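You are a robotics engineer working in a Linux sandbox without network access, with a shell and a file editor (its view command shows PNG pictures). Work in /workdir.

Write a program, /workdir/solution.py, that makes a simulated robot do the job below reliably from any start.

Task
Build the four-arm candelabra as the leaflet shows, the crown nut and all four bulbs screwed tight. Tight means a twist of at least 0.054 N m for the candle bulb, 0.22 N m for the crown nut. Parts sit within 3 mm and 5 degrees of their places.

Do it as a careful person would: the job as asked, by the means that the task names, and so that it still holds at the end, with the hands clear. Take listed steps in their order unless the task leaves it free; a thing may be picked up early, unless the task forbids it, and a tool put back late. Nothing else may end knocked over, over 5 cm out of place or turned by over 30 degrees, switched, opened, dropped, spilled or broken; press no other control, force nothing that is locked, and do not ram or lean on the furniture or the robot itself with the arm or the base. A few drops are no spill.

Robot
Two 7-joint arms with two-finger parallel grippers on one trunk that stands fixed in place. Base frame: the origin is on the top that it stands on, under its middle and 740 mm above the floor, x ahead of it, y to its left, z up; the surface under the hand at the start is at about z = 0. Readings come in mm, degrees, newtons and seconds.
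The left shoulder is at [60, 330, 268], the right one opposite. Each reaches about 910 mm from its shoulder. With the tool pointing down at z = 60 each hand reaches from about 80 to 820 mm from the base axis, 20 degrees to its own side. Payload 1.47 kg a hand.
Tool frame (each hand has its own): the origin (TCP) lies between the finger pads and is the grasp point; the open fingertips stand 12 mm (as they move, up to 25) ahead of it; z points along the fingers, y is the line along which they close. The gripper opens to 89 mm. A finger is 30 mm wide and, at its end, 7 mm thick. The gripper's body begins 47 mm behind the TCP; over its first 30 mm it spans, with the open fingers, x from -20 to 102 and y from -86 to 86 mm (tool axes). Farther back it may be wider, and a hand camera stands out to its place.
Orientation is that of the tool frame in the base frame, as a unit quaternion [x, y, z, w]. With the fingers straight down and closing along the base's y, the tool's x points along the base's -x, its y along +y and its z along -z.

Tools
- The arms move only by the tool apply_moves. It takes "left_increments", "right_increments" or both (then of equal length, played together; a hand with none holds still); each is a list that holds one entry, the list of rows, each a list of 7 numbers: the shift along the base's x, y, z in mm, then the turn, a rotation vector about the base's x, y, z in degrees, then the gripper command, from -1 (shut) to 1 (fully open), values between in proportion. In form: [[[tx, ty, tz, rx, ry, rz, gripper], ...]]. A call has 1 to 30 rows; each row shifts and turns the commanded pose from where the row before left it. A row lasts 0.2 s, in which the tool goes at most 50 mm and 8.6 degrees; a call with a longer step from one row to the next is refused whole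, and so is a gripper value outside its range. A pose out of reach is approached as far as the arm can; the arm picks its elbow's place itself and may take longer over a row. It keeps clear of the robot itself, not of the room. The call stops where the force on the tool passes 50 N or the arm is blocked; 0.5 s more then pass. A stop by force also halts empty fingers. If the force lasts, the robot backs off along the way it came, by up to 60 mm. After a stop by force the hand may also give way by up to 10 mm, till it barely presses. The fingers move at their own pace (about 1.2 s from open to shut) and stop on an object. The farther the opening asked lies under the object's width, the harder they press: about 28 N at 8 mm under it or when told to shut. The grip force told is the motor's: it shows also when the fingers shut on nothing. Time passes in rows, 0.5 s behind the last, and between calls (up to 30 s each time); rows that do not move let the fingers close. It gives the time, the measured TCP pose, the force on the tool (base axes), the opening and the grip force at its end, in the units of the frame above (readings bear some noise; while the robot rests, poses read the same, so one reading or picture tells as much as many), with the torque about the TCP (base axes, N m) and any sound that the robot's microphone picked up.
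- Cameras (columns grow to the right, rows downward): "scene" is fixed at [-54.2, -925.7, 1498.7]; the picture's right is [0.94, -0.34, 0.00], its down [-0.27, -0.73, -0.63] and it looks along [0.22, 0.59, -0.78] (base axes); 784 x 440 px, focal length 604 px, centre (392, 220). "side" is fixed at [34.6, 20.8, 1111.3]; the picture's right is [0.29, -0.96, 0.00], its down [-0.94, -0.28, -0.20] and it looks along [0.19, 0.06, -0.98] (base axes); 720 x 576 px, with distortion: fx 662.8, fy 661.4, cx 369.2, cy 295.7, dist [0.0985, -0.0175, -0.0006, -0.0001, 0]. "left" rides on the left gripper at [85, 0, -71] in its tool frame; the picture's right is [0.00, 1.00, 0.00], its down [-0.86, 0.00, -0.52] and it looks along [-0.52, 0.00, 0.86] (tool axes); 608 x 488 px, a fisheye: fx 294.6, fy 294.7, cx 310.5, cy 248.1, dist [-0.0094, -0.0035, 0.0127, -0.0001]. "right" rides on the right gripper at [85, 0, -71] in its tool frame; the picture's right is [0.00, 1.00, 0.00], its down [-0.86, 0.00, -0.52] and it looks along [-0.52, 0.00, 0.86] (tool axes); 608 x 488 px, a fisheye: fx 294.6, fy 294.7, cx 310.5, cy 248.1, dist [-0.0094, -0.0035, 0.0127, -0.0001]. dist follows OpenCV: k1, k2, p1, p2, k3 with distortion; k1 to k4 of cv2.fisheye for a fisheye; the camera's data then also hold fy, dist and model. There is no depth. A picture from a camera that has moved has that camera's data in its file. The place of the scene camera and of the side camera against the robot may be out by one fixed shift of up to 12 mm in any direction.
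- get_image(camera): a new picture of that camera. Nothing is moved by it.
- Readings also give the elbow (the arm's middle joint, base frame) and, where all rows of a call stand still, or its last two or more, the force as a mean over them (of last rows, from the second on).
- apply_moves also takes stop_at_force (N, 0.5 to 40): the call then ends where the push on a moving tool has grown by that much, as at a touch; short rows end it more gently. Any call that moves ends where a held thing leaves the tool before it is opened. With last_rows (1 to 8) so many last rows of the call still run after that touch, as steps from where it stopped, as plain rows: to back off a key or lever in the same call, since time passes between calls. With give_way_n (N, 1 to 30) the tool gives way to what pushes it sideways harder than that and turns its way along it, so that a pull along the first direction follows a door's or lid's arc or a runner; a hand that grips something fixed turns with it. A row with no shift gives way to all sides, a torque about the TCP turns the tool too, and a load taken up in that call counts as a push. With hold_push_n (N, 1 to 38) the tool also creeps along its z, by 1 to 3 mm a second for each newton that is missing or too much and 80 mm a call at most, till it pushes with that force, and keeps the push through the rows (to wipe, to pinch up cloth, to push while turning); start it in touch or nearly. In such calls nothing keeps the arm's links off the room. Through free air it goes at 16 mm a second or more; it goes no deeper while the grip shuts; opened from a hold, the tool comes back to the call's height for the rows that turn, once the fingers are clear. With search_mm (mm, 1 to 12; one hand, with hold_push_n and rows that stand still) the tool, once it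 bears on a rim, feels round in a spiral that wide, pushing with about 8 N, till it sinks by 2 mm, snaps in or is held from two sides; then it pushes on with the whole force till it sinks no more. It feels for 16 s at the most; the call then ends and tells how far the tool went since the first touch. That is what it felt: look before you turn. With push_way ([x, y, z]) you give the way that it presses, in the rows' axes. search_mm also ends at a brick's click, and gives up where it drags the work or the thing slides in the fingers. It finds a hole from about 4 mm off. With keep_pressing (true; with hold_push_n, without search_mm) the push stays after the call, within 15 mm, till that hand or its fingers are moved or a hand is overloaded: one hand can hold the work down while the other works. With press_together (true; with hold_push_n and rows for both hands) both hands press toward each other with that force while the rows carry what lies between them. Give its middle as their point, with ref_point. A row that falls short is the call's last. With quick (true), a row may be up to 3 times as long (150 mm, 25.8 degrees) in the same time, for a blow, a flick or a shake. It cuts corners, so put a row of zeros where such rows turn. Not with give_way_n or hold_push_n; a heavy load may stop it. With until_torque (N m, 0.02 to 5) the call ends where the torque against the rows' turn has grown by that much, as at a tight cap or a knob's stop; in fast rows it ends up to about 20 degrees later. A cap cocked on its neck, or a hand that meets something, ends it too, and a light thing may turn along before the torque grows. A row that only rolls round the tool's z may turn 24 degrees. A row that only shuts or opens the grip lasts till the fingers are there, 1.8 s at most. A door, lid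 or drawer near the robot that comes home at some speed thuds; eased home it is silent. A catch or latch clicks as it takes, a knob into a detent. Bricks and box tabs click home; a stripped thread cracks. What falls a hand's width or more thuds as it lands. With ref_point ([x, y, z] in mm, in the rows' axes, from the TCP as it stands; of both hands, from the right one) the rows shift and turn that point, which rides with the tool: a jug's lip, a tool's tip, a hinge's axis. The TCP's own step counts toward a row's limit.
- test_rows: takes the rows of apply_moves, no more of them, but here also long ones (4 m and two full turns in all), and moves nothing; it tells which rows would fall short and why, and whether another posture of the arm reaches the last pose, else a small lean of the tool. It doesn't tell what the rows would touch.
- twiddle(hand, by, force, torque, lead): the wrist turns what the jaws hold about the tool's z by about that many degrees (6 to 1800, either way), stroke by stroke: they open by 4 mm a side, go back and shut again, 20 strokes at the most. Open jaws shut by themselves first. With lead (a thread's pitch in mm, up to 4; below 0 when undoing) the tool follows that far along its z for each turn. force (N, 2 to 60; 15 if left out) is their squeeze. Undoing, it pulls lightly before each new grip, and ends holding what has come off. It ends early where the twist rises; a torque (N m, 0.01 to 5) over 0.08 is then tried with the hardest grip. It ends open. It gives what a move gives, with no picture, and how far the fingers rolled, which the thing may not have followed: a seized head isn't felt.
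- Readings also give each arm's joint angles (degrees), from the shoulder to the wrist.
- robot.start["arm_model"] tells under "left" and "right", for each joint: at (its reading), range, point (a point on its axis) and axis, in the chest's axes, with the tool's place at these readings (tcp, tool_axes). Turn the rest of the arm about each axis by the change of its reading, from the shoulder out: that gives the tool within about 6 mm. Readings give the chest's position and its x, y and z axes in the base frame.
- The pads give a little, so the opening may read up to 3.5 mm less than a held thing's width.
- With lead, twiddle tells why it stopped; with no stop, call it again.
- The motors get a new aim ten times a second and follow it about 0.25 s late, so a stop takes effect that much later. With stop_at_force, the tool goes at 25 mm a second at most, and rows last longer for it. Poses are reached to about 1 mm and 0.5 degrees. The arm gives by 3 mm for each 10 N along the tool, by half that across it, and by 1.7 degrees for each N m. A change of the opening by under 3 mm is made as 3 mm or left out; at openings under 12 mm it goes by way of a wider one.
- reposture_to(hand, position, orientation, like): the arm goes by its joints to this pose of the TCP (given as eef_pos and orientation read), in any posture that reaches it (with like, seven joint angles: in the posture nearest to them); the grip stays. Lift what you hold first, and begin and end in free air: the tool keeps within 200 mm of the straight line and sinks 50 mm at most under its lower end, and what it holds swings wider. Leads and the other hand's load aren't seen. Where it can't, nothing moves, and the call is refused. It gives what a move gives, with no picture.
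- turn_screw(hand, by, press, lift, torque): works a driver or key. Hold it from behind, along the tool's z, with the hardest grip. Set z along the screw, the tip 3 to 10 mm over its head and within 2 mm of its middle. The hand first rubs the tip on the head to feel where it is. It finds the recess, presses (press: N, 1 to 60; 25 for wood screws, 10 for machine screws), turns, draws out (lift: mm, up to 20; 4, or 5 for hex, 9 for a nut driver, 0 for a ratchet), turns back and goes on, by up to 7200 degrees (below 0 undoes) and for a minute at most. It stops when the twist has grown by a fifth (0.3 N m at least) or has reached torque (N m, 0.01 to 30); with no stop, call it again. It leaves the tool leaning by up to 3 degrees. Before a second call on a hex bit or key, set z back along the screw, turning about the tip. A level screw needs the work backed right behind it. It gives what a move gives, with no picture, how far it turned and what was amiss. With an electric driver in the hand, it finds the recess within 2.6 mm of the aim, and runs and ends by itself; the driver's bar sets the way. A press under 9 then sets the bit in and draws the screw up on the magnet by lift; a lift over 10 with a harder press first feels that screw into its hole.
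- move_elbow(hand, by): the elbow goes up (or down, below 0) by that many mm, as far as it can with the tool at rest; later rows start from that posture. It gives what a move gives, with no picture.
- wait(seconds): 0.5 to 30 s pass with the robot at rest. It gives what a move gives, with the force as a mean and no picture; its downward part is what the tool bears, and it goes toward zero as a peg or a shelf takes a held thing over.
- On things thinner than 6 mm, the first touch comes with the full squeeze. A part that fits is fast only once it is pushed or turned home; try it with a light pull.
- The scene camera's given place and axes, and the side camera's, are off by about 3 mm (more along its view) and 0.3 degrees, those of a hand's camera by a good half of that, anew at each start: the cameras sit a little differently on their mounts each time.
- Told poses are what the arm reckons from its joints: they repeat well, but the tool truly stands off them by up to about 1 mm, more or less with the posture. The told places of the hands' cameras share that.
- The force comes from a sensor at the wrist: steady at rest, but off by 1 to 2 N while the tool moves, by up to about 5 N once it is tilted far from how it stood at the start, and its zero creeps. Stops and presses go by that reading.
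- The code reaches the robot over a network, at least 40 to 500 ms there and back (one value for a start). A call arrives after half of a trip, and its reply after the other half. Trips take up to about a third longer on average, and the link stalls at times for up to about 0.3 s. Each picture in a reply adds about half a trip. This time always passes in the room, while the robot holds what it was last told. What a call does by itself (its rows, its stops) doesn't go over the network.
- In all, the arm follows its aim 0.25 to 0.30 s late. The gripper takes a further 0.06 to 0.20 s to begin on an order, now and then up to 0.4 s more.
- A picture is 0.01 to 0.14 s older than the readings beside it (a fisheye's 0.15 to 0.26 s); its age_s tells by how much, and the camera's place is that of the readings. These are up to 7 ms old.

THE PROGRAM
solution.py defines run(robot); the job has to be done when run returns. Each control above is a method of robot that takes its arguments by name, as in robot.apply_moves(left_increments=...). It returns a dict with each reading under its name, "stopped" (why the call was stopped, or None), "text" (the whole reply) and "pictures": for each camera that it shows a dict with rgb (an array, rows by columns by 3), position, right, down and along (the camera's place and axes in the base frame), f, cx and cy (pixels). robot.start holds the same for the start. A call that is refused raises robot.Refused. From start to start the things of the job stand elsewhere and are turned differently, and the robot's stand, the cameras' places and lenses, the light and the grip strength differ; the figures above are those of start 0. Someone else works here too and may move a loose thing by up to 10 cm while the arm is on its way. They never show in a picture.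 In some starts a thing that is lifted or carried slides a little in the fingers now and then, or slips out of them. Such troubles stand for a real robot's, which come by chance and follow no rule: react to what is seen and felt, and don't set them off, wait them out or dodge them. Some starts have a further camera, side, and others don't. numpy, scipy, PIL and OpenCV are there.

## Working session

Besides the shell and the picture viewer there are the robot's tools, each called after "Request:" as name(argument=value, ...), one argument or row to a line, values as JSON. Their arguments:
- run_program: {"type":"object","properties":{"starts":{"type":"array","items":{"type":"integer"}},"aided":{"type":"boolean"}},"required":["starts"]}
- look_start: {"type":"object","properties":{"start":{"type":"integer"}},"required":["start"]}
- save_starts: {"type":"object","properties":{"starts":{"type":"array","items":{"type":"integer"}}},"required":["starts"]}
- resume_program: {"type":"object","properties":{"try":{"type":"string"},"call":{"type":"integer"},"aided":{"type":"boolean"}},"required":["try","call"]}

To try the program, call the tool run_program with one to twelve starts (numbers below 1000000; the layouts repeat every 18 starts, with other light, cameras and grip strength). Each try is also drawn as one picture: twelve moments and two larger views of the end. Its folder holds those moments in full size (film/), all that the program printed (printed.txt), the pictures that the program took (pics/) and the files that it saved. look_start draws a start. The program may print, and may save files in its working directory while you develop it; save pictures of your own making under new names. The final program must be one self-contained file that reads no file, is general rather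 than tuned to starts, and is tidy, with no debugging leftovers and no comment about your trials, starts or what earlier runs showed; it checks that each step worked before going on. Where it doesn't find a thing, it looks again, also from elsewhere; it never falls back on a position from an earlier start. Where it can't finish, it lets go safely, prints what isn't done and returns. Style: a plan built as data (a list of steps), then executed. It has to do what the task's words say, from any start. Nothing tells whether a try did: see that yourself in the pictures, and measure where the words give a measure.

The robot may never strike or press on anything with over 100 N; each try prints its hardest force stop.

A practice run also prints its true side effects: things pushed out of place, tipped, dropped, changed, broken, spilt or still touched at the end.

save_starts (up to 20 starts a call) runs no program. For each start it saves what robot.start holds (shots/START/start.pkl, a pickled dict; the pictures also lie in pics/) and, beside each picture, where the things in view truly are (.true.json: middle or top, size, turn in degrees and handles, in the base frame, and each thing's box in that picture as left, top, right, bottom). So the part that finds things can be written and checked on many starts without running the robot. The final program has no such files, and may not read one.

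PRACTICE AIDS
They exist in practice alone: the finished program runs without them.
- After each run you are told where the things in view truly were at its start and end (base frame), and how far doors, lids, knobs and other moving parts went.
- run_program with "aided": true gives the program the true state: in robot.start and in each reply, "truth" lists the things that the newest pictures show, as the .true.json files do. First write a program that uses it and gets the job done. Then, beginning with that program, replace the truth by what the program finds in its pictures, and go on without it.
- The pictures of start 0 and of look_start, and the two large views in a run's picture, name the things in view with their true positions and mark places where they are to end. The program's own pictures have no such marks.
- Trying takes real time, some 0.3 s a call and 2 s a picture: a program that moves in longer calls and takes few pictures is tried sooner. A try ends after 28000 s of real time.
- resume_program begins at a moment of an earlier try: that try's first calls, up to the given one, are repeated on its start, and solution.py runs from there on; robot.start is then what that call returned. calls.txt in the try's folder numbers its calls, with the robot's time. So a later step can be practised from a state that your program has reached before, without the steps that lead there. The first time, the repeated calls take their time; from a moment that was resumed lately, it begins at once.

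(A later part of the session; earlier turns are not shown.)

```bash
cd /workdir; cat src/a_*.py src/b_*.py src/c_*.py
```

```text
"""Builds the four-arm candelabra: arms, crown nut, drip cups, sleeves and bulbs.

Lengths are mm and angles degrees. A pose of a hand is (x, y, z, yaw, lean x, lean y):
the tool points down, is leant by the lean vector and then turned about the vertical by yaw.
"""
import contextlib
import copy
import functools
import heapq
import itertools
from collections import namedtuple

import cv2
import numpy as np
from scipy import ndimage
from scipy.spatial import cKDTree
from scipy.spatial.transform import Rotation


# ---------------------------------------------------------------- geometry

UP = np.array([0.0, 0.0, 1.0])
DOWN = np.diag([-1.0, 1.0, -1.0])


def turn(vector):
    return cv2.Rodrigues(np.radians(vector, dtype=float))[0]


def turn_of(matrix):
    return Rotation.from_matrix(matrix).as_rotvec(degrees=True)


def spin(angle):
    return turn([0, 0, angle])


def way(angle):
    angle = np.radians(angle)
    return np.stack([np.cos(angle), np.sin(angle), 0 * angle], -1)


def bearing(v):
    return np.degrees(np.arctan2(v[1], v[0]))


def length(v):
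    return np.linalg.norm(v, axis=-1)


def unit(v):
    return v / (length(v)[..., None] + 1e-12)


def wrap(angle, period=360):
    return (angle + period / 2) % period - period / 2


def tilt(axis):
    return np.degrees(np.arccos(np.clip(axis[2], -1, 1)))


def swing(axis):
    """The shortest turn that takes the vertical to the axis."""
    return tilt(axis) * way(bearing(axis) + 90)


def grid(*axes):
    return np.stack(np.meshgrid(*axes, indexing="ij"), -1)


def spaced(low, high, step):
    """The middles of equal parts of a stretch, about a step apart."""
    count = max(1, round((high - low) / step))
    return low + (np.arange(count) + 0.5) * (high - low) / count


def thinned(points, step):
    """The indices of about one point to each cube of that side."""
    return np.unique(np.round(points / step), axis=0, return_index=True)[1]


def box(x, y, z, step):
    """Points on the faces of a box."""
    points = grid(*[np.linspace(a, b, 2 + int(abs(b - a) / step)) for a, b in (x, y, z)])
    outer = np.ones(points.shape[:3], bool)
    outer[1:-1, 1:-1, 1:-1] = False
    return points[outer]


def pose_of(point, yaw, lean=(0, 0)):
    return np.array([*point, yaw, lean[0], lean[1]], float)


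def axes_of(pose):
    return spin(pose[3]) @ turn([pose[4], pose[5], 0]) @ DOWN


def shifted(pose, shift):
    return pose + np.r_[shift, 0, 0, 0]


class Frame:
    """A rigid placement: axes R and origin p."""

    def __init__(self, R, p):
        self.R, self.p = np.array(R, float), np.array(p, float)

    def __call__(self, points):
        return points @ self.R.T + self.p

    def __matmul__(self, other):
        return Frame(self.R @ other.R, self(other.p))

    def inverse(self):
        return Frame(self.R.T, -self.p @ self.R)

    def moved(self, change):
        """Shifted and turned by six numbers in its own axes."""
        return self @ Frame(turn(change[3:]), change[:3])

    @property
    def axis(self):
        return self.R[:, 2]

    @property
    def yaw(self):
        return bearing(self.R[:, 0])


def standing(point, yaw=0):
    return Frame(spin(yaw), point)


def frame_of(pose):
    return Frame(axes_of(pose), pose[:3])


def pose_near(frame, yaw):
    """A tool frame as the pose whose yaw is nearest to the one given."""
    level = frame.R @ DOWN
    lean = swing(level[:, 2])
    own = bearing((turn(-lean) @ level)[:, 0])
    return pose_of(frame.p, yaw + wrap(own - yaw), spin(-own) @ lean)


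def backed(pose, distance):
    """The pose drawn back along the tool."""
    return shifted(pose, -distance * axes_of(pose)[:, 2])


def between(poses, step, degrees):
    """The poses from the first on through the others, no farther apart than the step and the degrees."""
    for a, b in zip(poses, poses[1:]):
        turned = abs(b[3] - a[3]) + length(b[4:] - a[4:])
        yield from np.linspace(a, b, 1 + int(np.ceil(max(length(b[:3] - a[:3]) / step, turned / degrees, 1))))[1:]


def cheapest_first(options, surcharge):
    """Gives (cost, option) pairs in the order of cost plus a surcharge that is worked out only when needed."""
    heap = [(cost, number, False, option) for number, (cost, option) in enumerate(options) if cost < np.inf]
    heapq.heapify(heap)
    while heap:
        cost, number, full, option = heapq.heappop(heap)
        if full:
            yield cost, option
        elif (extra := surcharge(option)) < np.inf:
            heapq.heappush(heap, (cost + extra, number, True, option))


# ---------------------------------------------------------------- shapes

TABLE, GOLD, WOOD, TEAL, CREAM, DARK, WHITE, HIDDEN = 1, 2, 4, 8, 16, 32, 64, 128
GLINT_OR_SHADE = {TEAL: WHITE, WHITE: CREAM | DARK, CREAM: WHITE | WOOD | DARK}
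ORIGIN = standing([0, 0, 0])


class Solid:
    """A closed profile of (radius, height) corners, outside upward, turned about the frame's z.

    With oblong it has four sides, and is that many times as long as wide.
    Each of its edges is a row of four vectors: a point, the tangent and the normals of the two faces.
    """

    def __init__(self, colour, profile, frame=ORIGIN, oblong=0):
        self.colour, self.frame, self.oblong = colour, frame, oblong
        self.corners = np.array(profile, float)
        self.steps = np.roll(self.corners, -1, 0) - self.corners
        sides = 4 if oblong else int(np.clip(2.5 * self.corners[:, 0].max(), 20, 96))
        half, normals, rows = 180 / sides, unit(self.steps[:, ::-1] * [1, -1]), []

        def at(flat, angle):
            return flat[0] * way(angle) + flat[1] * UP

        for corner, step, normal, before in zip(self.corners, self.steps, normals, np.roll(normals, 1, 0)):
            width = corner[0] * np.tan(np.radians(half))
            if corner[0] > 0:
                rows += [[at(corner, 0) + [0, s, 0], way(90), at(before, 0), at(normal, 0)]
                         for s in spaced(-width, width, 2.5)]
            if corner[0] + step[0] / 2 > 0:
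                rows += [[at((corner + s * unit(step)) / [np.cos(np.radians(half)), 1], half), at(unit(step), half),
                          at(normal, 0), at(normal, 2 * half)] for s in spaced(0, length(step), 2.5)]
        edges = np.concatenate([np.array(rows) @ spin(2 * half * k).T for k in range(sides)])
        edges[:, 0, 0] *= oblong or 1
        self.edges = carried(edges, frame)

    def contains(self, points):
        x, y, z = self.frame.inverse()(points).T
        r, inside = np.maximum(abs(x) / self.oblong, abs(y)) if self.oblong else np.hypot(x, y), np.zeros(len(z), bool)
        for (r0, z0), (dr, dz) in zip(self.corners, self.steps):
            if dz:
                inside ^= ((z0 > z) != (z0 + dz > z)) & (r < r0 + (z - z0) * dr / dz)
        return inside


def carried(edges, frame):
    return edges @ frame.R.T + np.outer([1, 0, 0, 0], frame.p)


def tube(colour, radius, path):
    ends = np.array([[x, 0, z] for x, z in path], float)
    pieces = [Solid(colour, [(0, 0), (radius, 0), (radius, length(b - a)), (0, length(b - a))],
                    Frame(turn(swing(unit(b - a))), a)) for a, b in zip(ends, ends[1:])]
    for piece in pieces:
        piece.edges = piece.edges[abs(piece.edges[:, 1] @ piece.frame.axis) > 0.5]
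    return pieces


class Shape:
    """What a kind of thing looks like; skin samples its surface. Furniture has a skin only."""

    def __init__(self, name, solids=(), skin=None, colour=None):
        self.name, self.solids = name, solids
        if solids:
            self.edges = np.concatenate([solid.edges for solid in solids])
            colours = np.concatenate([[solid.colour] * len(solid.edges) for solid in solids])
            self.edge_colours = np.array([colour | GLINT_OR_SHADE.get(colour, 0) for colour in colours])
            few = thinned(self.edges[:, 0], 3.5)
            self.skin, self.colours = self.edges[few, 0], colours[few]
        else:
            self.skin, self.colours = skin, np.full(len(skin), colour)
        self.colour = np.bincount(self.colours).argmax()
        self.middle = (self.skin.min(0) + self.skin.max(0)) / 2
        self.upended = Frame(DOWN, self.middle - DOWN @ self.middle)


class Thing:
    def __init__(self, shape, frame):
        self.shape, self.frame = shape, frame

    @property
    def middle(self):
        return self.frame(self.shape.middle)

    @property
    def skin(self):
        return self.frame(self.shape.skin)


SOCKET_AT, HUB_TOP, HOLDER_AT = 21, 84, 88

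ARM = Shape("arm", [
    Solid(GOLD, [(0, -20.7), (4.7, -20.7), (4.7, 0), (0, 0)], oblong=1),
    Solid(GOLD, [(0, 0), (6.8, 0), (6.8, 13.3), (0, 13.3)], standing([1.2, 0, 0]), oblong=1.15),
    *tube(GOLD, 3.6, [(9, 8.3), (27, 8.7), (41, 2), (51.2, -10.2), (67.8, -16.8), (81.3, -10.7), (88, 0.5), (88, 8)]),
    Solid(GOLD, [(0, 8), (4.5, 8), (13.9, 16.1), (13.9, 20.2), (0, 20.2)], standing([HOLDER_AT, 0, 0])),
    Solid(DARK, [(6.9, 20.2), (8.9, 20.2), (8.9, 62.1), (6.9, 62.1)], standing([HOLDER_AT, 0, 0]))])
STAND = Shape("stand", [
    Solid(GOLD, [(0, 0), (72, 0), (72, 4), (13, 21), (10, 32), (16, 42), (9, 55), (34, 55), (34, HUB_TOP),
                 (7.5, HUB_TOP), (7.5, 96), (4, 96), (4, 110), (0, 110)]),
    *[Solid(GOLD, [(5, 82), (5.1, 82), (5.1, HUB_TOP), (5, HUB_TOP)], standing(SOCKET_AT * way(90 * k)), oblong=1)
      for k in range(4)]])
NUT = Shape("crown nut", [
    Solid(GOLD, [(0, 0), (29, 0), (29, 4), (13.8, 4), (13.8, 23.6), (5.5, 32.3), (2, 46), (0, 46)])])
CUP = Shape("drip cup", [
    Solid(TEAL, [(9.7, 0), (15, 0), (23.9, 4.6), (24.1, 14), (21.4, 14), (20.6, 5.9), (14, 3.8), (9.7, 3.8)])])
SLEEVE = Shape("sleeve", [Solid(CREAM, [(9.5, 0), (12.5, 0), (12.5, 38.2), (9.5, 38.2)])])
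BULB = Shape("bulb", [Solid(WHITE, [(0, 0), (4, 0), (6.4, 3), (6.4, 17), (10.7, 21), (17, 34), (17.9, 44), (17.2, 53),
                                   (12.5, 66), (8.4, 76), (2, 86), (0, 86)])])
ARM_RACK = Shape("arm rack", colour=WOOD, skin=np.vstack(
    [box((-67, 67), (-114, 114), (10, 10), 5)] + [box((x - 13, x + 13), (-114, 114), (10, 36), 5) for x in (-45, 45)]))
BULB_RACK = Shape("bulb rack", colour=WOOD, skin=box((-30, 30), (-114, 114), (4, 24), 5))
LEAFLET = Shape("leaflet", colour=WHITE, skin=box((0, 0), (-208, 208), (0, 297), 6) @ turn([0, 27.5, 0]).T + 3 * UP)


# ---------------------------------------------------------------- the gripper

OPEN = 89.0


def fingertip(opening):
    """How far the fingertips stand ahead of the TCP."""
    return np.interp(opening, [0, 17, 44, 66, OPEN], [24.2, 24.8, 23.2, 19, 11.7])


def jaw_boxes(opening):
    """The fingers, their links and the gripper's body, as spans along the tool's x, y and z."""
    inner, tip = opening / 2, fingertip(opening)
    jaw = [((-16, 16), (inner, inner + 7.5), (tip - 42, tip)),
           ((-11, 11), (inner + 4, inner + 14), (tip - 44, tip - 7)),
           ((-16, 16), (inner + 2, inner + 30), (tip - 58, tip - 42)),
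           ((-16, 16), (inner + 8, 56 + opening / 3), (-90, tip - 58)),
           ((-22, 30), (0, 20), (-100, -48)), ((-22, 32), (20, 53), (-100, -48))]
    return jaw + [(x, (-y[1], -y[0]), z) for x, y, z in jaw]


WRIST = np.vstack([box((-58, -30), (-30, 30), (-122, -82), 8), box((30, 112), (-17, 17), (-130, -66), 8),
                   box((-38, 38), (-38, 38), (-185, -100), 12), box((-48, 48), (-48, 48), (-290, -185), 16)])


@functools.lru_cache(None)
def gripper_skin(opening):
    return np.vstack([box(*spans, 4 if spans[2][1] > 0 else 7) for spans in jaw_boxes(opening)] + [WRIST])


# ---------------------------------------------------------------- pictures

CAMERA = Frame([[0, -0.8559, -0.5171], [1, 0, 0], [0, -0.5171, 0.8559]], [85, 0, -70.4])


def colour_labels(rgb):
    """For each pixel, the colours that it may be of, judged against the table's in the same picture."""
    r, g, b = np.log(cv2.GaussianBlur(rgb.astype(np.float32), (0, 0), 0.7) + 2).transpose(2, 0, 1)
    tones = np.stack([r - g, g - b, (r + g + b) / 3])
    table = (tones[0] > 0.3) & (tones[1] < 0.5 * tones[0]) & (tones[2] > 3.6)
    usual = np.median(tones[:, table], 1) if table.mean() > 0.02 else np.array([0.49, 0.12, 4.43])
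    red, yellow, light = tones - usual[:, None, None]
    neutral = (red > -0.78) & (red < -0.24)
    labels = (TABLE * ((red > -0.15) & (yellow < 0.16)) + GOLD * (yellow > 0.52) + TEAL * (red < -0.66)
              + WOOD * ((yellow > 0.2) & (yellow < 0.6) & (red > -0.33))
              + CREAM * (neutral & (yellow > -0.03) & (red + yellow < -0.05) & (light > -0.9))
              + WHITE * (neutral & (yellow < 0.07) & (light > -0.3))
              + DARK * ((light < -1.1) | neutral & (yellow < 0.1) & (light < -0.1)))
    return labels.astype(np.uint8)


def sampled(image, pixels):
    return cv2.remap(image, pixels.astype(np.float32), None, cv2.INTER_LINEAR)


class View:
    """A picture with its camera. A hand's camera comes with its mount's correction and the gripper's opening."""

    def __init__(self, picture, mount=np.zeros(6), opening=None):
        told = np.array([picture["right"], picture["down"], picture["along"]]).T
        self.tool = Frame(Rotation.from_matrix(told).as_matrix(), picture["position"]) @ CAMERA.inverse()
        self.rgb = np.array(picture["rgb"], np.uint8)
        self.focal = np.array([picture["f"], picture.get("fy", picture["f"])])
        self.centre = np.array([picture["cx"], picture["cy"]])
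        self.fisheye, self.dist = picture.get("model") == "fisheye", picture.get("dist", [0])
        self.mount, self.labels = mount, colour_labels(self.rgb)
        if opening is not None:
            rows, columns = np.indices(self.labels.shape)
            self.labels[np.hypot(columns - self.centre[0], rows - self.centre[1]) > 0.49 * len(columns[0])] = HIDDEN
            self.cover_gripper(self.tool, opening)

    @property
    def camera(self):
        return self.tool @ Frame(turn(self.mount[3:]) @ CAMERA.R, CAMERA.p + self.mount[:3])

    def pixels(self, points):
        q = self.camera.inverse()(points)
        r = np.hypot(q[..., 0], q[..., 1]) + 1e-9
        angle = np.minimum(np.arctan2(r, q[..., 2]), 1.4)
        out = angle * np.polyval([*self.dist[::-1], 1], angle ** 2) if self.fisheye else np.tan(angle)
        return q[..., :2] * (out / r)[..., None] * self.focal + self.centre

    def cover(self, points):
        """Marks what lies behind a convex body as hidden."""
        hull = cv2.convexHull(np.round(self.pixels(points)).astype(np.int32))
        cv2.fillConvexPoly(self.labels, hull, HIDDEN)
        cv2.polylines(self.labels, [hull], True, HIDDEN, 3)

    def cover_gripper(self, tool, opening):
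        for spans in jaw_boxes(opening):
            self.cover(tool(box(*spans, 12)))

    def without(self, things):
        """A copy in which the pixels that these things account for are of no colour."""
        view = copy.copy(self)
        view.labels = self.labels.copy()
        for thing in things:
            pixels = self.pixels(thing.skin)
            x, y = np.round(pixels[self.labels_at(pixels) != HIDDEN]).astype(int).T
            mask = np.zeros_like(self.labels)
            mask[y, x] = HIDDEN - 1 if thing.shape is LEAFLET else np.bitwise_or.reduce(thing.shape.colours)
            size = 3 + 2 * int(4 * self.focal[0] / length(thing.middle - self.camera.p))
            view.labels[cv2.dilate(mask, np.ones((size, size))) & self.labels > 0] = 0
        return view

    def labels_at(self, pixels):
        rows, columns = self.labels.shape
        x, y = np.moveaxis(np.round(pixels).astype(int), -1, 0)
        within = (x > 0) & (x < columns - 1) & (y > 0) & (y < rows - 1)
        return np.where(within, self.labels[y * within, x * within], HIDDEN)
```

```bash
cd /workdir; cat src/d_*.py
```

```text
# ---------------------------------------------------------------- finding and measuring

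def outline(view, things):
    """The edges of the things that the view shows, their colours, and which of them are contours."""
    edges = np.concatenate([carried(thing.shape.edges, thing.frame) for thing in things])
    colours = np.concatenate([thing.shape.edge_colours for thing in things])
    sight = unit(view.camera.p - edges[:, 0])
    facing = np.einsum("nfc,nc->nf", edges[:, 2:], sight) > 0
    contour = facing[:, 0] != facing[:, 1]
    crease = facing.all(1) & (np.sum(edges[:, 2] * edges[:, 3], 1) < 0.72)
    shown = np.flatnonzero(contour | crease)
    shown = shown[view.labels_at(view.pixels(edges[shown, 0])) != HIDDEN]
    starts = edges[shown, 0] + 0.4 * (edges[shown, 2] + edges[shown, 3])
    rays = starts[:, None] + sight[shown, None] * np.geomspace(1.5, 110, 36)[:, None]
    blocked = np.zeros(rays.shape[:2], bool)
    for thing in things:
        points = thing.frame.inverse()(rays)
        near = ((points > thing.shape.skin.min(0) - 1) & (points < thing.shape.skin.max(0) + 1)).all(2)
        for solid in thing.shape.solids:
            blocked[near] |= solid.contains(points[near])
    shown = shown[~blocked.any(1)]
    return edges[shown], colours[shown], contour[shown]


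def sightings(view, edges, colours, contour, reach):
    """Seeks each edge across itself, within reach pixels: where it is, its normal and a weight."""
    at = view.pixels(edges[:, 0])
    along = unit(view.pixels(edges[:, 0] + 0.1 * edges[:, 1]) - at)
    normal = along[:, ::-1] * [1, -1]
    outward = view.pixels(edges[:, 0] + 0.1 * (edges[:, 2] + edges[:, 3])) - at
    normal *= np.where(np.sum(normal * outward, 1, keepdims=True) < 0, -1, 1)
    steps = np.arange(-reach - 2.5, reach + 2.6, 0.5)
    across = at[:, None] + normal[:, None] * steps[:, None]
    image = view.rgb.astype(np.float32)
    profile = sum(sampled(image, across + k * along[:, None]) for k in (-1, 0, 1)) / 3
    fall = length(profile[:, 2:-6] + profile[:, 3:-5] - profile[:, 5:-3] - profile[:, 6:-2]) / 3
    labels = view.labels_at(across)
    own = labels & colours[:, None] > 0
    inner, outer = own[:, :-8] | own[:, 2:-6], own[:, 8:]
    trust = np.where(contour[:, None], inner * (1 - 0.6 * outer), 0.4 * (inner | outer))
    trust = (trust * (labels[:, :-8] != HIDDEN) * (labels[:, 8:] != HIDDEN))[:, 1:-1]
    before, peak, after, steps = fall[:, :-2], fall[:, 1:-1], fall[:, 2:], steps[5:-5]
    score = np.sqrt(peak) * (peak >= before) * (peak >= after) * (peak > 7) * trust * (1 - 0.5 * (steps / reach) ** 2)
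    best = np.arange(len(at)), score.argmax(1)
    shift = steps[best[1]] + 0.25 * (after - before)[best] / np.maximum((2 * peak - before - after)[best], 1e-3)
    weight = (score[best] > 0) * np.minimum(1, peak[best] / 25) * np.maximum(trust[best], 0.6)
    return at + normal * np.clip(shift, -reach - 1, reach + 1)[:, None], normal, weight


def solve(errors, weights, x, spread, scale):
    """Robust least squares, with x held toward zero by its spread."""
    free = np.flatnonzero(spread)
    for _ in range(3):
        error = errors(x)
        slopes = np.stack([(errors(x + step) - error) / 0.01 for step in 0.01 * np.eye(len(x))[free]], 1)
        pull = slopes.T * weights / (1 + (error / scale) ** 2) / (3 * scale) ** 2
        hold = 1 / np.square(spread[free])
        x = x.copy()
        x[free] -= np.linalg.solve(pull @ slopes + np.diag(hold), pull @ error + x[free] * hold)
    return x


def fit(views, things, pivot, spread, reaches=(6, 4, 2, 2), within=np.inf):
    """Moves the things as one body till their edges fall on those in the views.

    spread tells how far they may shift along and turn about the pivot's axes; only edges within
    that distance of the pivot count.
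    Gives the motion and the share of the contour that was found.
    """
    def motion(x):
        return pivot.moved(x) @ pivot.inverse()

    def errors(x):
        move = motion(x)
        return np.concatenate([np.sum((view.pixels(move(points)) - at) * normal, 1)
                               for view, points, at, normal, _, _ in seen])

    x = np.zeros(6)
    for reach in reaches:
        seen = []
        for view in views:
            edges, colours, contour = outline(view, [Thing(t.shape, motion(x) @ t.frame) for t in things])
            near = length(edges[:, 0] - pivot.p) < within
            if near.any():
                seen.append((view, motion(x).inverse()(edges[near, 0]),
                             *sightings(view, edges[near], colours[near], contour[near], reach), contour[near]))
        if not seen:
            return ORIGIN, 0
        weights, contour = (np.concatenate([entry[k] for entry in seen]) for k in (4, 5))
        x = solve(errors, weights, x, np.array(spread, float), max(0.45, reach / 4))
    return motion(x), np.sum(contour & (weights > 0) & (abs(errors(x)) < 1.3)) / (contour.sum() + 8)


def fit_slid(view, thing, pads, angles, spread):
    """Fits a part that may have slid along the fingers and swung between their pads: its frame and the share found."""
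    fits = []
    for angle, slide in itertools.product(angles, (0, 7)):
        frame = pads.moved([0, 0, slide, 0, angle, 0]) @ pads.inverse() @ thing.frame
        motion, found = fit([view], [Thing(thing.shape, frame)], pads, spread, (10, 6, 4, 2, 2))
        fits.append((motion @ frame, found - (abs(angle) + slide) / 1000))
    return max(fits, key=lambda entry: entry[1])


def probes(shape, rest):
    """Points on a shape that rests so, with their colours, and points beside it; all from its middle."""
    random = np.random.default_rng(0)
    skin = rest(shape.skin) - rest(shape.middle) * [1, 1, 0]
    margin = 6 if shape.solids else 12
    chosen, aside = random.choice(len(skin), 20000), margin * way(random.uniform(0, 360, 20000))
    rim = np.flatnonzero(cKDTree(skin[:, :2]).query((skin[chosen] + aside)[:, :2])[0] > 0.85 * margin)[:32]
    anywhere = chosen[:16 if shape.solids else 0]
    return (np.vstack([skin[anywhere], skin[chosen[rim]] - 0.45 * aside[rim]]),
            shape.colours[np.r_[anywhere, chosen[rim]]], skin[chosen[rim]] + aside[rim])


def share(views, points, colours, unseen=0.4):
    """For each point, the share of the views that show it in that colour."""
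    hits = seen = 0
    for view in views:
        labels = view.labels_at(view.pixels(points))
        hits, seen = hits + (labels & colours > 0), seen + (labels != HIDDEN)
    return np.where(seen, hits / np.maximum(seen, 1), unseen)


def guesses(views, shape, rest, spots, allowed, count):
    """The likeliest frames of a shape that rests so on one of the spots, a grid of table points."""
    inside, colours, beside = probes(shape, rest)
    there = share(views, spots + np.median(inside[:, 2]) * UP, shape.colour) > 0.4
    spots = spots[ndimage.binary_dilation(there, iterations=4) & allowed]
    round_one = shape in (NUT, CUP, SLEEVE, BULB, STAND) and abs(rest.axis[2]) > 0.99
    step = 360 if round_one else np.clip(300 / length(inside[:, :2]).max(), 3, 15)
    found = []
    for yaw in np.arange(0, 360, step):
        on, off = inside @ spin(yaw).T, beside @ spin(yaw).T
        likely = spots[share(views, spots[:, None] + on[:6], colours[:6]).mean(1) > 0.45]
        scores = (share(views, likely[:, None] + on, colours).mean(1)
                  - (share(views, likely[:, None] + off, shape.colour) ** 2).mean(1))
        found += [(scores[k], likely[k], yaw) for k in np.flatnonzero(scores > 0.2)]
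    best = []
    for score, spot, yaw in sorted(found, key=lambda entry: -entry[0]):
        if len(best) < count and all(length(spot - other) > 22 for other, _ in best):
            best.append((spot, standing(spot, yaw) @ standing(-rest(shape.middle) * [1, 1, 0]) @ rest))
            best[-1][1].score = score  #DEV
    return [frame for _, frame in best]


def attitudes(views, shape, point, count):
    """The likeliest frames of a shape that lies in any way about the point, bred from random ones."""
    random, corner = np.random.default_rng(0), point - 105
    cube = corner + grid(*[np.arange(0, 210, 3.0)] * 3)
    volumes = {colour: ndimage.gaussian_filter(share(views, cube, colour, 0) ** 2 * (cube[..., 2] > -1), 0.8)
               for colour in set(shape.colours)}
    chosen, centre = random.choice(len(shape.skin), 120), shape.skin[shape.colours == shape.colour].mean(0)

    def scores(turns, places):
        points = 0.95 * (shape.skin[chosen] - centre) @ turns.as_matrix().transpose(0, 2, 1) + places[:, None]
        return sum(ndimage.map_coordinates(volume, (points[:, shape.colours[chosen] == colour] - corner).T / 3,
                                           order=1).sum(0) for colour, volume in volumes.items())

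    turns, places = Rotation.random(400, random), point + random.normal(0, 5, (400, 3))
    best = scores(turns, places)
    for size in np.geomspace(6, 0.6, 70):
        new_turns = Rotation.from_rotvec(random.normal(0, 3 * size, places.shape), degrees=True) * turns
        new_places = places + random.normal(0, size, places.shape)
        new = scores(new_turns, new_places)
        turns[new > best], places[new > best] = new_turns[new > best], new_places[new > best]
        best = np.maximum(best, new)
    frames, marks = [], []
    for k in np.argsort(-best):
        frame = Frame(turns[k].as_matrix(), places[k]) @ standing(-centre)
        mark = np.r_[frame.p, 40 * frame.axis, frame(shape.middle)]
        if len(frames) < count and all(length(mark - other) > 14 for other in marks):
            frames.append(frame)
            marks.append(mark)
            frame.score = best[k]  #DEV
    return frames


def finger_edges():
    """The sharp edges of the open fingers that a hand's own camera sees."""
    lines = [([16.5, 51.1, -3.9], [16.5, 51.1, 7.1], [0, 1, 0]), ([16.5, 47.1, 9.1], [16.5, 49.8, 9.1], [0, 0, 1]),
             ([-10, 44.4, 10.5], [10, 44.4, 10.5], [0, 0, 1]), ([-14.1, 44.4, -19.5], [-14.1, 44.4, 5.5], [0, -1, 0])]
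    edges = np.array([[point, unit(np.subtract(b, a)), outward, outward]
                      for a, b, outward in lines for point in np.linspace(a, b, 10)])
    return np.concatenate([edges, edges * [1, -1, 1]])


def calibrate(views, mount, stand):
    """Corrects a camera's mount, and the stand's frame, by the fingers and the stand in that camera's views."""
    bare = [copy.copy(view) for view in views]
    for view in bare:
        view.labels = colour_labels(view.rgb)
    fingers = finger_edges()

    def errors(x):
        mount[:] = x[:6]
        return np.concatenate([np.sum((view.pixels((holder or stand.moved(x[6:]))(points)) - at) * normal, 1)
                               for view, holder, points, at, normal, _ in seen])

    x = np.zeros(12)
    for reach in (10, 10, 6, 3, 2, 2):
        seen, frame = [], stand.moved(x[6:])
        for view, own in zip(views, bare):
            edges, colours, contour = outline(view, [Thing(STAND, frame)])
            seen.append((view, None, frame.inverse()(edges[:, 0]), *sightings(view, edges, colours, contour, reach)))
            seen.append((view, view.tool, fingers[:, 0], *sightings(
                own, carried(fingers, view.tool), np.full(len(fingers), DARK), np.ones(len(fingers), bool), reach)))
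        weights = np.concatenate([entry[-1] for entry in seen])
        x = solve(errors, weights, x, np.array([2, 2, 2, 0.3, 0.3, 0.3, 5, 5, 1, 0, 0, 5]), max(0.45, reach / 4))
        found = np.mean((weights > 0) & (abs(errors(x)) < 1.3))
    return stand.moved(x[6:]), found


def socket_yaw(views, stand):
    """The turn of the stand, within a quarter turn about its present one, at which its sockets look darkest."""
    yaws, light = stand.yaw + np.arange(-45, 45), 0
    for view in views:
        hub = stand.moved([0, 0, HUB_TOP, 0, 0, 0])
        hub = fit([view], [Thing(STAND, stand)], hub, [4, 4, 0, 0, 0, 0], (10, 6, 3))[0] @ hub
        points = hub.p + (SOCKET_AT * way(yaws[:, None] + [0, 90, 180, 270]))[:, :, None] + 2.5 * way(np.arange(6) * 60)
        pixels = view.pixels(points.reshape(len(yaws), -1, 3))
        if (view.labels_at(pixels) != HIDDEN).all():
            light = light + np.log(sampled(view.rgb[..., 1], pixels) + 5.0).mean(1)
    return yaws[np.argmin(ndimage.uniform_filter1d(light + 0.0 * yaws, 15, mode="wrap"))]
```

```bash
cd /workdir; cat src/e_*.py src/f_*.py
```

```text
# ---------------------------------------------------------------- hands

STILL = np.zeros(6)
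WRIST_BACK, WRIST_ASIDE, ARM_LENGTH = 247, 76, 630
MID_WIND = 180
GIVE = np.array([0.15, 0.15, 0.3])
PADS = standing([0, 0, 12])


class Failed(Exception):
    """A try at a step did not work."""


class Held(Thing):
    """A part in the tool's frame. It is doubted once the hand's own camera finds less of its contour than is due."""

    def __init__(self, shape, frame, grip):
        super().__init__(shape, frame)
        self.grip, self.width, self.doubted, self.due, self.home = grip, grip.width, False, 0.4, None


class Hand:
    """One arm with its gripper and camera.

    aim is the pose last commanded, and refuge the point in free air from which the hand went in among the things.
    """

    def __init__(self, robot, side):
        self.robot, self.side = robot, side
        self.sign = 1 if side == "left" else -1
        self.shoulder = np.array(robot.start["chest position"]) + [60, 330 * self.sign, 0]
        self.mount, self.offsets, self.held, self.refuge, self.parked = np.zeros(6), [], None, None, False
        self.call("wait", seconds=0.5)
        self.aim, self.opening = self.measured(), min(OPEN, self.width)

    def call(self, control, **arguments):
        try:
            self.reply = getattr(self.robot, control)(**arguments)
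        except self.robot.Refused as refusal:
            raise Failed(f"the {self.side} arm refused: {refusal}")
        trace(self, control, arguments)  #DEV

    def read(self, name):
        return np.array(self.reply[f"{self.side}_{name}"], float)

    @property
    def width(self):
        return float(self.read("width"))

    @property
    def body(self):
        """Points on the gripper and on what it holds, in the tool's frame."""
        return np.vstack([gripper_skin(round(self.width))] + ([self.held.skin] if self.held else []))

    def heading(self, point):
        return bearing(point[:3] - self.shoulder)

    def wind(self, pose):
        """How far the last joint is wound up in the pose: from about 0 to 360 degrees."""
        return self.sign * (pose[3] - self.heading(pose))

    def unwound(self, pose):
        """How much of a full clockwise stroke of the last joint the pose has used up."""
        return abs(self.wind(pose) - MID_WIND - 135 * self.sign)

    def posed(self, point, wind, lean=0):
        return pose_of(point, self.heading(point) + self.sign * wind, (0, lean))

    def pose_for(self, frame, wind=MID_WIND):
        return pose_near(frame, self.heading(frame.p) + self.sign * wind)

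    def around(self, radius, heading, z):
        """A point by its distance from the arm's column and its angle toward the arm's own side."""
        return self.shoulder * [1, 1, 0] + radius * way(self.sign * heading) + z * UP

    def measured(self):
        frame = Frame(Rotation.from_quat(self.read("orientation")).as_matrix(), self.read("eef_pos"))
        return self.pose_for(frame, self.read("joint angles")[6] + MID_WIND)

    def wrist(self, pose):
        """Where the end of the forearm is in the pose."""
        frame = frame_of(pose)
        return frame(WRIST_ASIDE * unit(frame.inverse()(self.shoulder) * [1, 1, 0]) - WRIST_BACK * UP)

    def stretch(self, pose):
        return length(self.wrist(pose) - self.shoulder)

    def strain(self, pose):
        """A cost for poses near the arm's limits or near the other arm's column; endless beyond them."""
        wrist, far = backed(pose, WRIST_BACK), self.stretch(pose)
        near = length(wrist[:2] - self.shoulder[:2])
        rival = min(length(point[:2] - self.shoulder[:2] * [1, -1]) for point in (pose, wrist))
        if near < np.interp(wrist[2], [300, 400], [200, 155]) or far > ARM_LENGTH or rival < 185:
            return np.inf
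        return ((max(0, 240 - near) + max(0, far - 590) + max(0, 290 - rival) + 5 * max(0, 220 - rival)) / 20
                + max(0, abs(self.wind(pose) - MID_WIND) - 145) / 7)

    def way_over(self, start, goal, z):
        """Poses on an arc round the column from above the start to above the goal, at that height and in reach."""
        ends = np.array([[length((pose[:3] - self.shoulder)[:2]), self.heading(pose), self.wind(pose), *pose[4:]]
                         for pose in (start, goal)])
        count = 2 + int(max(abs(ends[1] - ends[0]) / [130, 17, 60, 17, 17]))
        for radius, heading, wind, *lean in np.linspace(*ends, count):
            pose = pose_of(self.around(radius, self.sign * heading, z), heading + self.sign * wind, lean)
            nearest = min(radius, (backed(pose, WRIST_BACK)[:3] - self.shoulder) @ way(heading))
            yield shifted(pose, way(heading) * (max(0, 235 - nearest) - 1.2 * max(0, self.stretch(pose) - 615)))

    def rows(self, goals, step, degrees):
        """Rows from the aim through the goals, rounded as the robot rounds them."""
        rows, at = [], frame_of(self.aim)
        for pose in between([self.aim, *goals], step, degrees):
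            row = np.round(np.r_[pose[:3] - at.p, turn_of(axes_of(pose) @ at.R.T)], 1)
            at = Frame(turn(row[3:]) @ at.R, at.p + row[:3])
            rows.append(row)
        return rows

    def increments(self, rows):
        return {f"{self.side}_increments": [[[*map(float, row), 2 * self.opening / OPEN - 1] for row in rows]]}

    def shortfall(self, goals):
        """Why the arm could not go through the goals; empty if it can."""
        try:
            text = self.robot.test_rows(**self.increments(self.rows(goals, 400, 90)))["text"]
        except self.robot.Refused as refusal:
            say("   REFUSED", refusal)  #DEV
            return str(refusal)
        "fall short" in text and say("   unreachable", self.side, goals[-1], text[:300].replace("\n", " "))  #DEV
        return text if "fall short" in text else ""

    def hop(self, goal):
        """Moves a short way by the joints, so that the elbow ends straight up; under rows it drifts round."""
        like = [-self.sign * self.heading(backed(goal, WRIST_BACK)), -15, 0, 130, 0, 70,
                float(np.clip(self.wind(goal) - MID_WIND, -165, 165))]
        try:
            self.call("reposture_to", hand=self.side, position=goal[:3].tolist(), like=like,
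                      orientation=Rotation.from_matrix(axes_of(goal)).as_quat().tolist())
        except Failed:
            say("   HOP REFUSED", goal)  #DEV
            return self.move(goal)
        return self.arrived(goal)

    def move(self, *goals, step=40, degrees=8, rest=0, **options):
        """Moves through the goals and tells whether it arrived."""
        rows = self.rows(goals, step, degrees) + [STILL] * rest
        for first in range(0, len(rows), 30):
            self.call("apply_moves", **self.increments(rows[first:first + 30]), **options)
            if self.reply["stopped"]:
                break
        return self.arrived(goals[-1], "hold_push_n" in options)

    def arrived(self, goal, pressed=False):
        """Takes stock after a move: where the hand is, and whether it still holds its part."""
        now, self.parked = self.measured(), False
        arrived = not self.reply["stopped"] and length(now[:3] - goal[:3]) < 6 and length(now[3:] - goal[3:]) < 3
        if arrived and not pressed:
            self.aim = goal + 0.3 * (now - goal)
        else:
            self.aim = shifted(now, -GIVE * self.read("wrist_force"))
        if self.held and (abs(self.width - self.held.width) > 3 or "left the tool" in str(self.reply["stopped"])):
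            self.grip(0)
            self.held.width = self.width
            if self.width < 5:
                name, self.held = self.held.shape.name, None
                raise Failed(f"the {name} slipped out of the fingers")
        return arrived

    def go(self, *goals, **options):
        if not self.move(*goals, **options):
            raise Failed(f"the {self.side} hand was held up")

    def grip(self, opening):
        self.opening = min(opening, OPEN)
        self.call("apply_moves", **self.increments([STILL]))

    def work(self, control, **arguments):
        """Runs one of the robot's own routines and takes over from where that leaves the hand."""
        self.call(control, hand=self.side, **arguments)
        self.aim = self.measured()
        self.opening = self.opening if self.held else min(OPEN, self.width)

    def carries(self):
        """Where the held thing is."""
        return frame_of(self.measured()) @ self.held.frame

    def view(self):
        picture = self.robot.get_image(camera=self.side)["pictures"][self.side]
        view = View(picture, self.mount, self.width)
        self.offsets.append(view.tool.p - self.read("eef_pos"))
        view.tool.p -= np.median(self.offsets, axis=0)
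        keep(self, view, picture)  #DEV
        return view

    def look(self):
        """A view of what lies beyond the hand; a held part is gauged in it and then blotted out."""
        view = self.view()
        if self.held:
            self.gauge(view)
            for solid in self.held.shape.solids:
                view.cover((view.tool @ self.held.frame)(solid.edges[::5, 0]))
        return view

    def gauge(self, view):
        """Follows by the hand's own camera how the held part lies between the fingers."""
        held, pads = self.held, view.tool @ PADS
        thing = Thing(held.shape, view.tool @ held.frame)
        motion, kept = fit([view], [thing], pads, [1.5, 0.4, 0, 0.6, 0, 0], (4, 3, 2))
        frame, found = motion @ thing.frame, kept
        change = pads.inverse() @ motion @ pads  #DEV
        say("   GAUGE", view.tag, thing.shape.name, kept, change.p, turn_of(change.R))  #DEV
        if kept < 0.68:
            slid, found = fit_slid(view, thing, pads, (0, -8, 8, -18, 18, -30, 30), [2, 0.4, 3, 0.6, 5, 0])
            if found > kept + 0.1 or length(motion(pads.p) - pads.p) > 1.6:
                frame, held.doubted = slid, True
                change = pads.inverse() @ slid @ thing.frame.inverse() @ pads  #DEV
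                say("   SLID", found, change.p, turn_of(change.R))  #DEV
        held.doubted = found < held.due or held.doubted and held.shape is ARM
        if found >= 0.4:
            held.frame = view.tool.inverse() @ frame

    def remeasure(self, aside):
        """Measures how the held part has slid or swung, from a view of its side and then from the own camera."""
        held, own = self.held, self.view()
        aside.cover_gripper(own.tool, self.width)
        thing, pads = Thing(held.shape, own.tool @ held.frame), own.tool @ PADS
        frame, found = fit_slid(aside, thing, pads, range(-60, 61, 12), [6, 0, 6, 0, 10, 0])
        change = pads.inverse() @ frame @ held.frame.inverse() @ PADS  #DEV
        say("   ASIDE", aside.tag, found, change.p, turn_of(change.R))  #DEV
        if found < 0.4:
            raise Failed(f"the {held.shape.name} was not made out between the fingers")
        motion, found = fit([own], [Thing(held.shape, frame)], pads, [1.5, 0.5, 1, 0.6, 0.5, 0.3], (5, 3, 2, 2))
        change = pads.inverse() @ motion @ frame @ held.frame.inverse() @ PADS  #DEV
        say("   OWN", own.tag, found, change.p, turn_of(change.R))  #DEV
        held.frame, held.doubted, held.due = own.tool.inverse() @ motion @ frame, False, min(0.4, found / 2)


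# ---------------------------------------------------------------- the table and what is on it

# A grip: the point of the part that the pads bear on, the part's width there, the least height of the fingers
# on it, the tool's yaws against it, and the push (N) that seats a part held so.
Grip = namedtuple("Grip", "point width floor yaws push", defaults=((0,), 4))
# entry and thread are a part's heights over its seat where it meets the rim and where its thread takes.
Handling = namedtuple("Handling", "count grips seat entry thread pitch twist", defaults=(0, 0, 0))
HANDLING = {
    ARM: Handling(4, [Grip((8.7, 0, 11.3), 14, 1.3, push=7), Grip((HOLDER_AT, 0, 48), 18, 23, (90, 270))],
                  (SOCKET_AT, 0, HUB_TOP), 21),
    NUT: Handling(1, [Grip((0, 0, 16.5), 28, 6.5)], (0, 0, 97), 13, 9.3, 1.25, 0.32),
    CUP: Handling(4, [Grip((0, 0, 9), 48, 3)], (SOCKET_AT + HOLDER_AT, 0, 104), 42),
    SLEEVE: Handling(4, [Grip((0, 0, 28), 25, 13)], (SOCKET_AT + HOLDER_AT, 0, 108), 38),
    BULB: Handling(4, [Grip((0, 0, 44), 35, 20)], (SOCKET_AT + HOLDER_AT, 0, 130), 16, 7.3, 2.8, 0.1)}


RESTS = {ARM: Frame(turn([0, 2, 0]), 36 * UP), NUT: ORIGIN, CUP: ORIGIN, SLEEVE: ORIGIN, BULB: standing(8 * UP)}
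ROBOT = np.vstack([[x, y, z] + radius * way(np.arange(0, 360, 8)) for x, y, radius, low, high in [
    (60, 330, 62, 0, 330), (60, -330, 62, 0, 330), (0, 0, 52, 0, 76), (0, 0, 80, 76, 112), (-20, 0, 35, 112, 500)]
    for z in range(low, high, 8)])
SURE = 0.48


def spins(shape):
    """The turns about its own axis that leave a part looking the same."""
    return [0] if shape is ARM else range(0, 360, 15)


def likenesses(thing):
    """The frames that fit a part equally well; for a round part that is not upright, those whose y is level."""
    level = bearing(thing.frame.R[2])
    yaws = spins(thing.shape) if thing.shape is ARM or abs(thing.frame.axis[2]) > 0.98 else (level, level + 180)
    ends = [ORIGIN, SLEEVE.upended] if thing.shape is SLEEVE else [ORIGIN]
    return [thing.frame @ standing([0, 0, 0], yaw) @ end for yaw in yaws for end in ends]


class Cell:
    """What is known of the table and the things on it.

    fitted tells how high each part stands over its seat; doubts are places where a part was not as it had seemed.
    """

    def __init__(self, start):
        self.furniture, self.loose, self.stand, self.fitted, self.doubts = {}, [], None, {}, []
        spots = grid(np.arange(-500, 1200, 6.0), np.arange(-1000, 1200, 6.0), [0])[:, :, 0]
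        views = [View(start["pictures"][camera]) for camera in ("scene", "left", "right")]
        top = ndimage.binary_opening(share(views, spots, TABLE, 0) > 0, np.ones((5, 5)))
        patches = ndimage.label(top)[0]
        points = spots[patches == 1 + np.argmax(np.bincount(patches[top] - 1))]
        self.table = standing([0, 0, 0], min(np.arange(-75, 75, 0.5), key=lambda yaw: np.ptp(points @ way(yaw))))
        points = self.table.inverse()(points)
        self.far, self.ends = points[:, 0].max(), (points[:, 1].min(), points[:, 1].max())
        self.near = points[:, 0].min()

    def on_table(self, points, margin=0):
        x, y, _ = np.moveaxis(self.table.inverse()(points), -1, 0)
        return np.min([x - self.near, self.far - x, y - self.ends[0], self.ends[1] - y], 0) > margin

    def seat(self, shape, place):
        return self.stand @ standing(spin(90 * place) @ HANDLING[shape].seat, 90 * place)

    def part(self, shape, place):
        return Thing(shape, standing(self.fitted[shape, place] * UP) @ self.seat(shape, place))

    def candelabra(self):
        return [Thing(STAND, self.stand)] + [self.part(*key) for key in self.fitted] if self.stand else []

    def things(self):
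        return [*self.furniture.values(), *self.candelabra(), *self.loose]

    def free_places(self, shape):
        return [place for place in range(HANDLING[shape].count) if (shape, place) not in self.fitted]

    def missing(self, shape):
        return len(self.free_places(shape)) - sum(thing.shape is shape for thing in self.loose)

    def spots(self, step):
        """A grid of points at the table's height, and which of them are on it."""
        spots = grid(np.arange(-200, 1000.0, step), np.arange(-900, 900.0, step), [0])[:, :, 0]
        return spots, self.on_table(spots)

    def find_furniture(self, views):
        taken = []
        for shape, step in ((LEAFLET, 10), (ARM_RACK, 7), (BULB_RACK, 7)):
            spots, allowed = self.spots(step)
            for thing in taken:
                allowed &= length((spots - thing.middle)[..., :2]) > 130
            for frame in guesses(views, shape, ORIGIN, spots, allowed, 1):
                self.furniture[shape] = Thing(shape, frame)
                taken.append(self.furniture[shape])

    def find_stand(self, views):
        """Finds the stand; once it has parts on it, they tell its turn."""
        if self.fitted and self.track(views):
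            return True
        for frame in guesses(views, STAND, ORIGIN, *self.spots(5), 3):
            motion, found = fit(views, [Thing(STAND, frame)], frame, [5, 5, 0, 0, 0, 0], (8, 5, 3, 2))
            if found > 0.35:
                self.stand = standing(motion(frame.p), self.stand.yaw if self.stand else 0)
                if self.fitted:
                    points = self.stand.inverse()(np.vstack([self.part(*key).skin for key in self.fitted]))
                    colours = np.concatenate([shape.colours for shape, _ in self.fitted])
                    self.stand = max((standing(self.stand.p, yaw) for yaw in range(0, 360, 2)),
                                     key=lambda stand: share(views, stand(points[::5]), colours[::5]).mean())
                return not self.fitted or self.track(views)
        return False

    def measure(self, views, thing):
        """Fits a loose thing to the views and gives the share of its contour that was found."""
        tilting = 0 if abs(thing.frame.axis[2]) > 0.999 and thing.shape not in (ARM, BULB) else 1.5
        pivot = standing(thing.frame.p if thing.frame.axis[2] > 0.99 else thing.middle)
        motion, found = fit(views, [thing], pivot, [4, 4, 0, tilting, tilting, 4], (7, 4, 2, 2))
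        if found > SURE:
            thing.frame = motion @ thing.frame
        return found

    def search(self, views, shape):
        """Adds the missing parts of a kind that stand upright on the table or in a rack to the loose ones."""
        spots, allowed = self.spots(4)
        low = np.vstack([ROBOT] + [thing.skin for thing in self.things() if thing.shape in (LEAFLET, STAND)])
        taken = cKDTree(low[(low[:, 2] < 60)][:, :2])
        allowed[allowed] = taken.query(spots[allowed][:, :2], distance_upper_bound=9)[0] > 8
        things = [Thing(shape, frame) for frame in guesses(views, shape, RESTS[shape], spots, allowed, 9)]
        for found, thing in sorted([(self.measure(views, t), t) for t in things], key=lambda entry: -entry[0]):
            others = self.doubts + [other.middle for other in self.loose]
            if found > SURE and self.missing(shape) and all(length(thing.middle - point) > 22 for point in others):
                self.loose.append(thing)

    def confirm(self, views, shape, place, height):
        """Enters a part as fitted if the views show it about that high over the seat, and tells whether they do."""
        self.fitted[shape, place] = height
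        thing = self.part(shape, place)
        motion, found = fit(views, [thing], thing.frame, [2, 2, 2, 0, 0, 0])
        coloured = share(views, motion(thing.skin), shape.colours, 0.8).mean()
        say("   STAYED", shape.name, found, coloured, thing.frame.inverse()(motion(thing.frame.p)))  #DEV
        self.fitted[shape, place] += (motion(thing.frame.p) - thing.frame.p)[2] * bool(HANDLING[shape].pitch)
        if found < SURE or coloured < 0.35:
            del self.fitted[shape, place]
        return (shape, place) in self.fitted

    def traces(self, views, shape):
        """The places where most of the views show a kind's colour, the largest first."""
        spots, allowed = self.spots(7)
        voxels = spots[:, :, None] + np.arange(6, 200, 7)[:, None] * UP
        allowed &= self.on_table(spots, 50) & (spots[..., 0] > 60)
        allowed &= cKDTree(ROBOT).query(spots, distance_upper_bound=70)[0] > 63
        if LEAFLET in self.furniture:
            x, y, _ = np.moveaxis(self.furniture[LEAFLET].frame.inverse()(spots), -1, 0)
            allowed &= (x < 0) | (abs(y) > 250)
        there = allowed[..., None] & ((voxels[..., 2] < 60) | (length(spots - self.stand.p) < 150)[..., None])
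        there[there] = share(views, voxels[there], shape.colour, 0) > 0.6
        patches = ndimage.label(ndimage.binary_dilation(there))[0][there]
        sizes = np.bincount(patches)
        say("   TRACES", shape.name, np.sort(sizes)[::-1][:8])  #DEV
        return [voxels[there][patches == k].mean(0) for k in np.argsort(-sizes)[:5] if sizes[k] > 7]

    def locate(self, views, shape, starts):
        """Adds the part that fits the views best from one of these frames, if that is a good fit and a new part."""
        def fitted(frame):
            middle = standing(frame(shape.middle))
            nearest = sorted(views, key=lambda view: length(view.camera.p - middle.p))[:8]
            motion, found = fit(nearest, [Thing(shape, frame)], middle, [5, 5, 5, 12, 12, 12], (5, 3, 2, 2, 2))
            return found, Thing(shape, motion @ frame)

        _, thing = max(map(fitted, starts), key=lambda entry: entry[0])
        found, thing = max(fitted(thing.frame), fitted(thing.frame @ shape.upended), key=lambda entry: entry[0])
        lowest = thing.skin[:, 2].min()
        say("   LOCATE", shape.name, found, thing.middle, tilt(thing.frame.axis), lowest)  #DEV
        known = any(length(thing.middle - other.middle) < 12 for other in self.things() if other.shape is shape)
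        if known or lowest < -5 or found < (0.55 if shape is ARM else 0.64):
            return
        for place, frame in itertools.product(self.free_places(shape), likenesses(thing)):
            off = self.seat(shape, place).inverse() @ frame
            if length(off.p[:2]) < 4 and abs(off.p[2]) < HANDLING[shape].thread + 3 and length(turn_of(off.R)) < 10:
                self.fitted[shape, place] = max(0, off.p[2]) * bool(HANDLING[shape].pitch)
                return
        if lowest < 5:
            level = shape is not ARM and abs(thing.frame.axis[2]) > 0.99
            R = turn(-swing(thing.frame.axis * np.sign(thing.frame.axis[2])) * level) @ thing.frame.R
            thing.frame = Frame(R, thing.middle - R @ shape.middle)
            thing.frame.p[2] -= thing.skin[:, 2].min()
        self.loose.append(thing)

    def find_strays(self, views, shape):
        """Seeks missing parts that have fallen, onto a seat or anywhere else; gives the places that stay unclear."""
        for place in self.free_places(shape):
            if self.missing(shape):
                self.confirm(views, shape, place, HANDLING[shape].thread / 2)
        bare = [view.without(self.things()) for view in views]
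        points = self.traces(bare, shape)
        for point in points:
            if self.missing(shape):
                self.locate(views, shape, attitudes(bare, shape, point, 8))
        return points if self.missing(shape) else []

    def doubt(self, thing):
        self.loose.remove(thing)
        self.doubts.append(thing.middle)

    def track(self, views):
        """Follows the candelabra through small shifts and tells whether it is still there."""
        motion, found = fit(views, self.candelabra(), self.stand, [3, 3, 0, 0, 0, 1], (8, 5, 3, 2))
        say("   TRACK", found, (self.stand.inverse() @ motion @ self.stand).p, motion.yaw)  #DEV
        if found > 0.4:
            self.stand = motion @ self.stand
        return found > 0.4

    def sight(self, views, shape, place):
        """The frame of a seat as the views show the candelabra close round it."""
        seat, things = self.seat(shape, place), self.candelabra()
        rim = standing(seat.p + HANDLING[shape].entry * UP)
        motion, found = fit(views, things, rim, [2, 2, 0, 0, 0, 0], (6, 3, 2), 58)
        say("   SIGHT", found, motion(rim.p) - rim.p)  #DEV
        if found < 0.3:
            raise Failed(f"the place for the {shape.name} was not seen")
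        return motion @ seat

    def obstacles(self, without=None, more=ROBOT[:0]):
        points = np.vstack([ROBOT, more] + [thing.skin for thing in self.things() if thing is not without])
        return cKDTree(points, balanced_tree=False, compact_nodes=False)

    def clearance(self, obstacles, body, poses, enough=25):
        """The least room between the body and anything else in these poses, up to what is enough.

        A wall is taken to stand behind the table, with fittings that jut out higher up.
        """
        for pose in poses:
            frame = frame_of(pose)
            wrist = self.table.inverse()(frame(-WRIST_BACK * UP))
            points = frame(body)
            enough = min(enough, frame(WRIST)[:, 2].min(), self.far + 20 - (points @ self.table.R[:, 0]).max(),
                         self.far - 30 - wrist[0] - 0.8 * max(0, wrist[2] - 480))
            if enough < 2:
                break
            enough = min(enough, obstacles.query(points, distance_upper_bound=enough)[0].min())
        return enough
```

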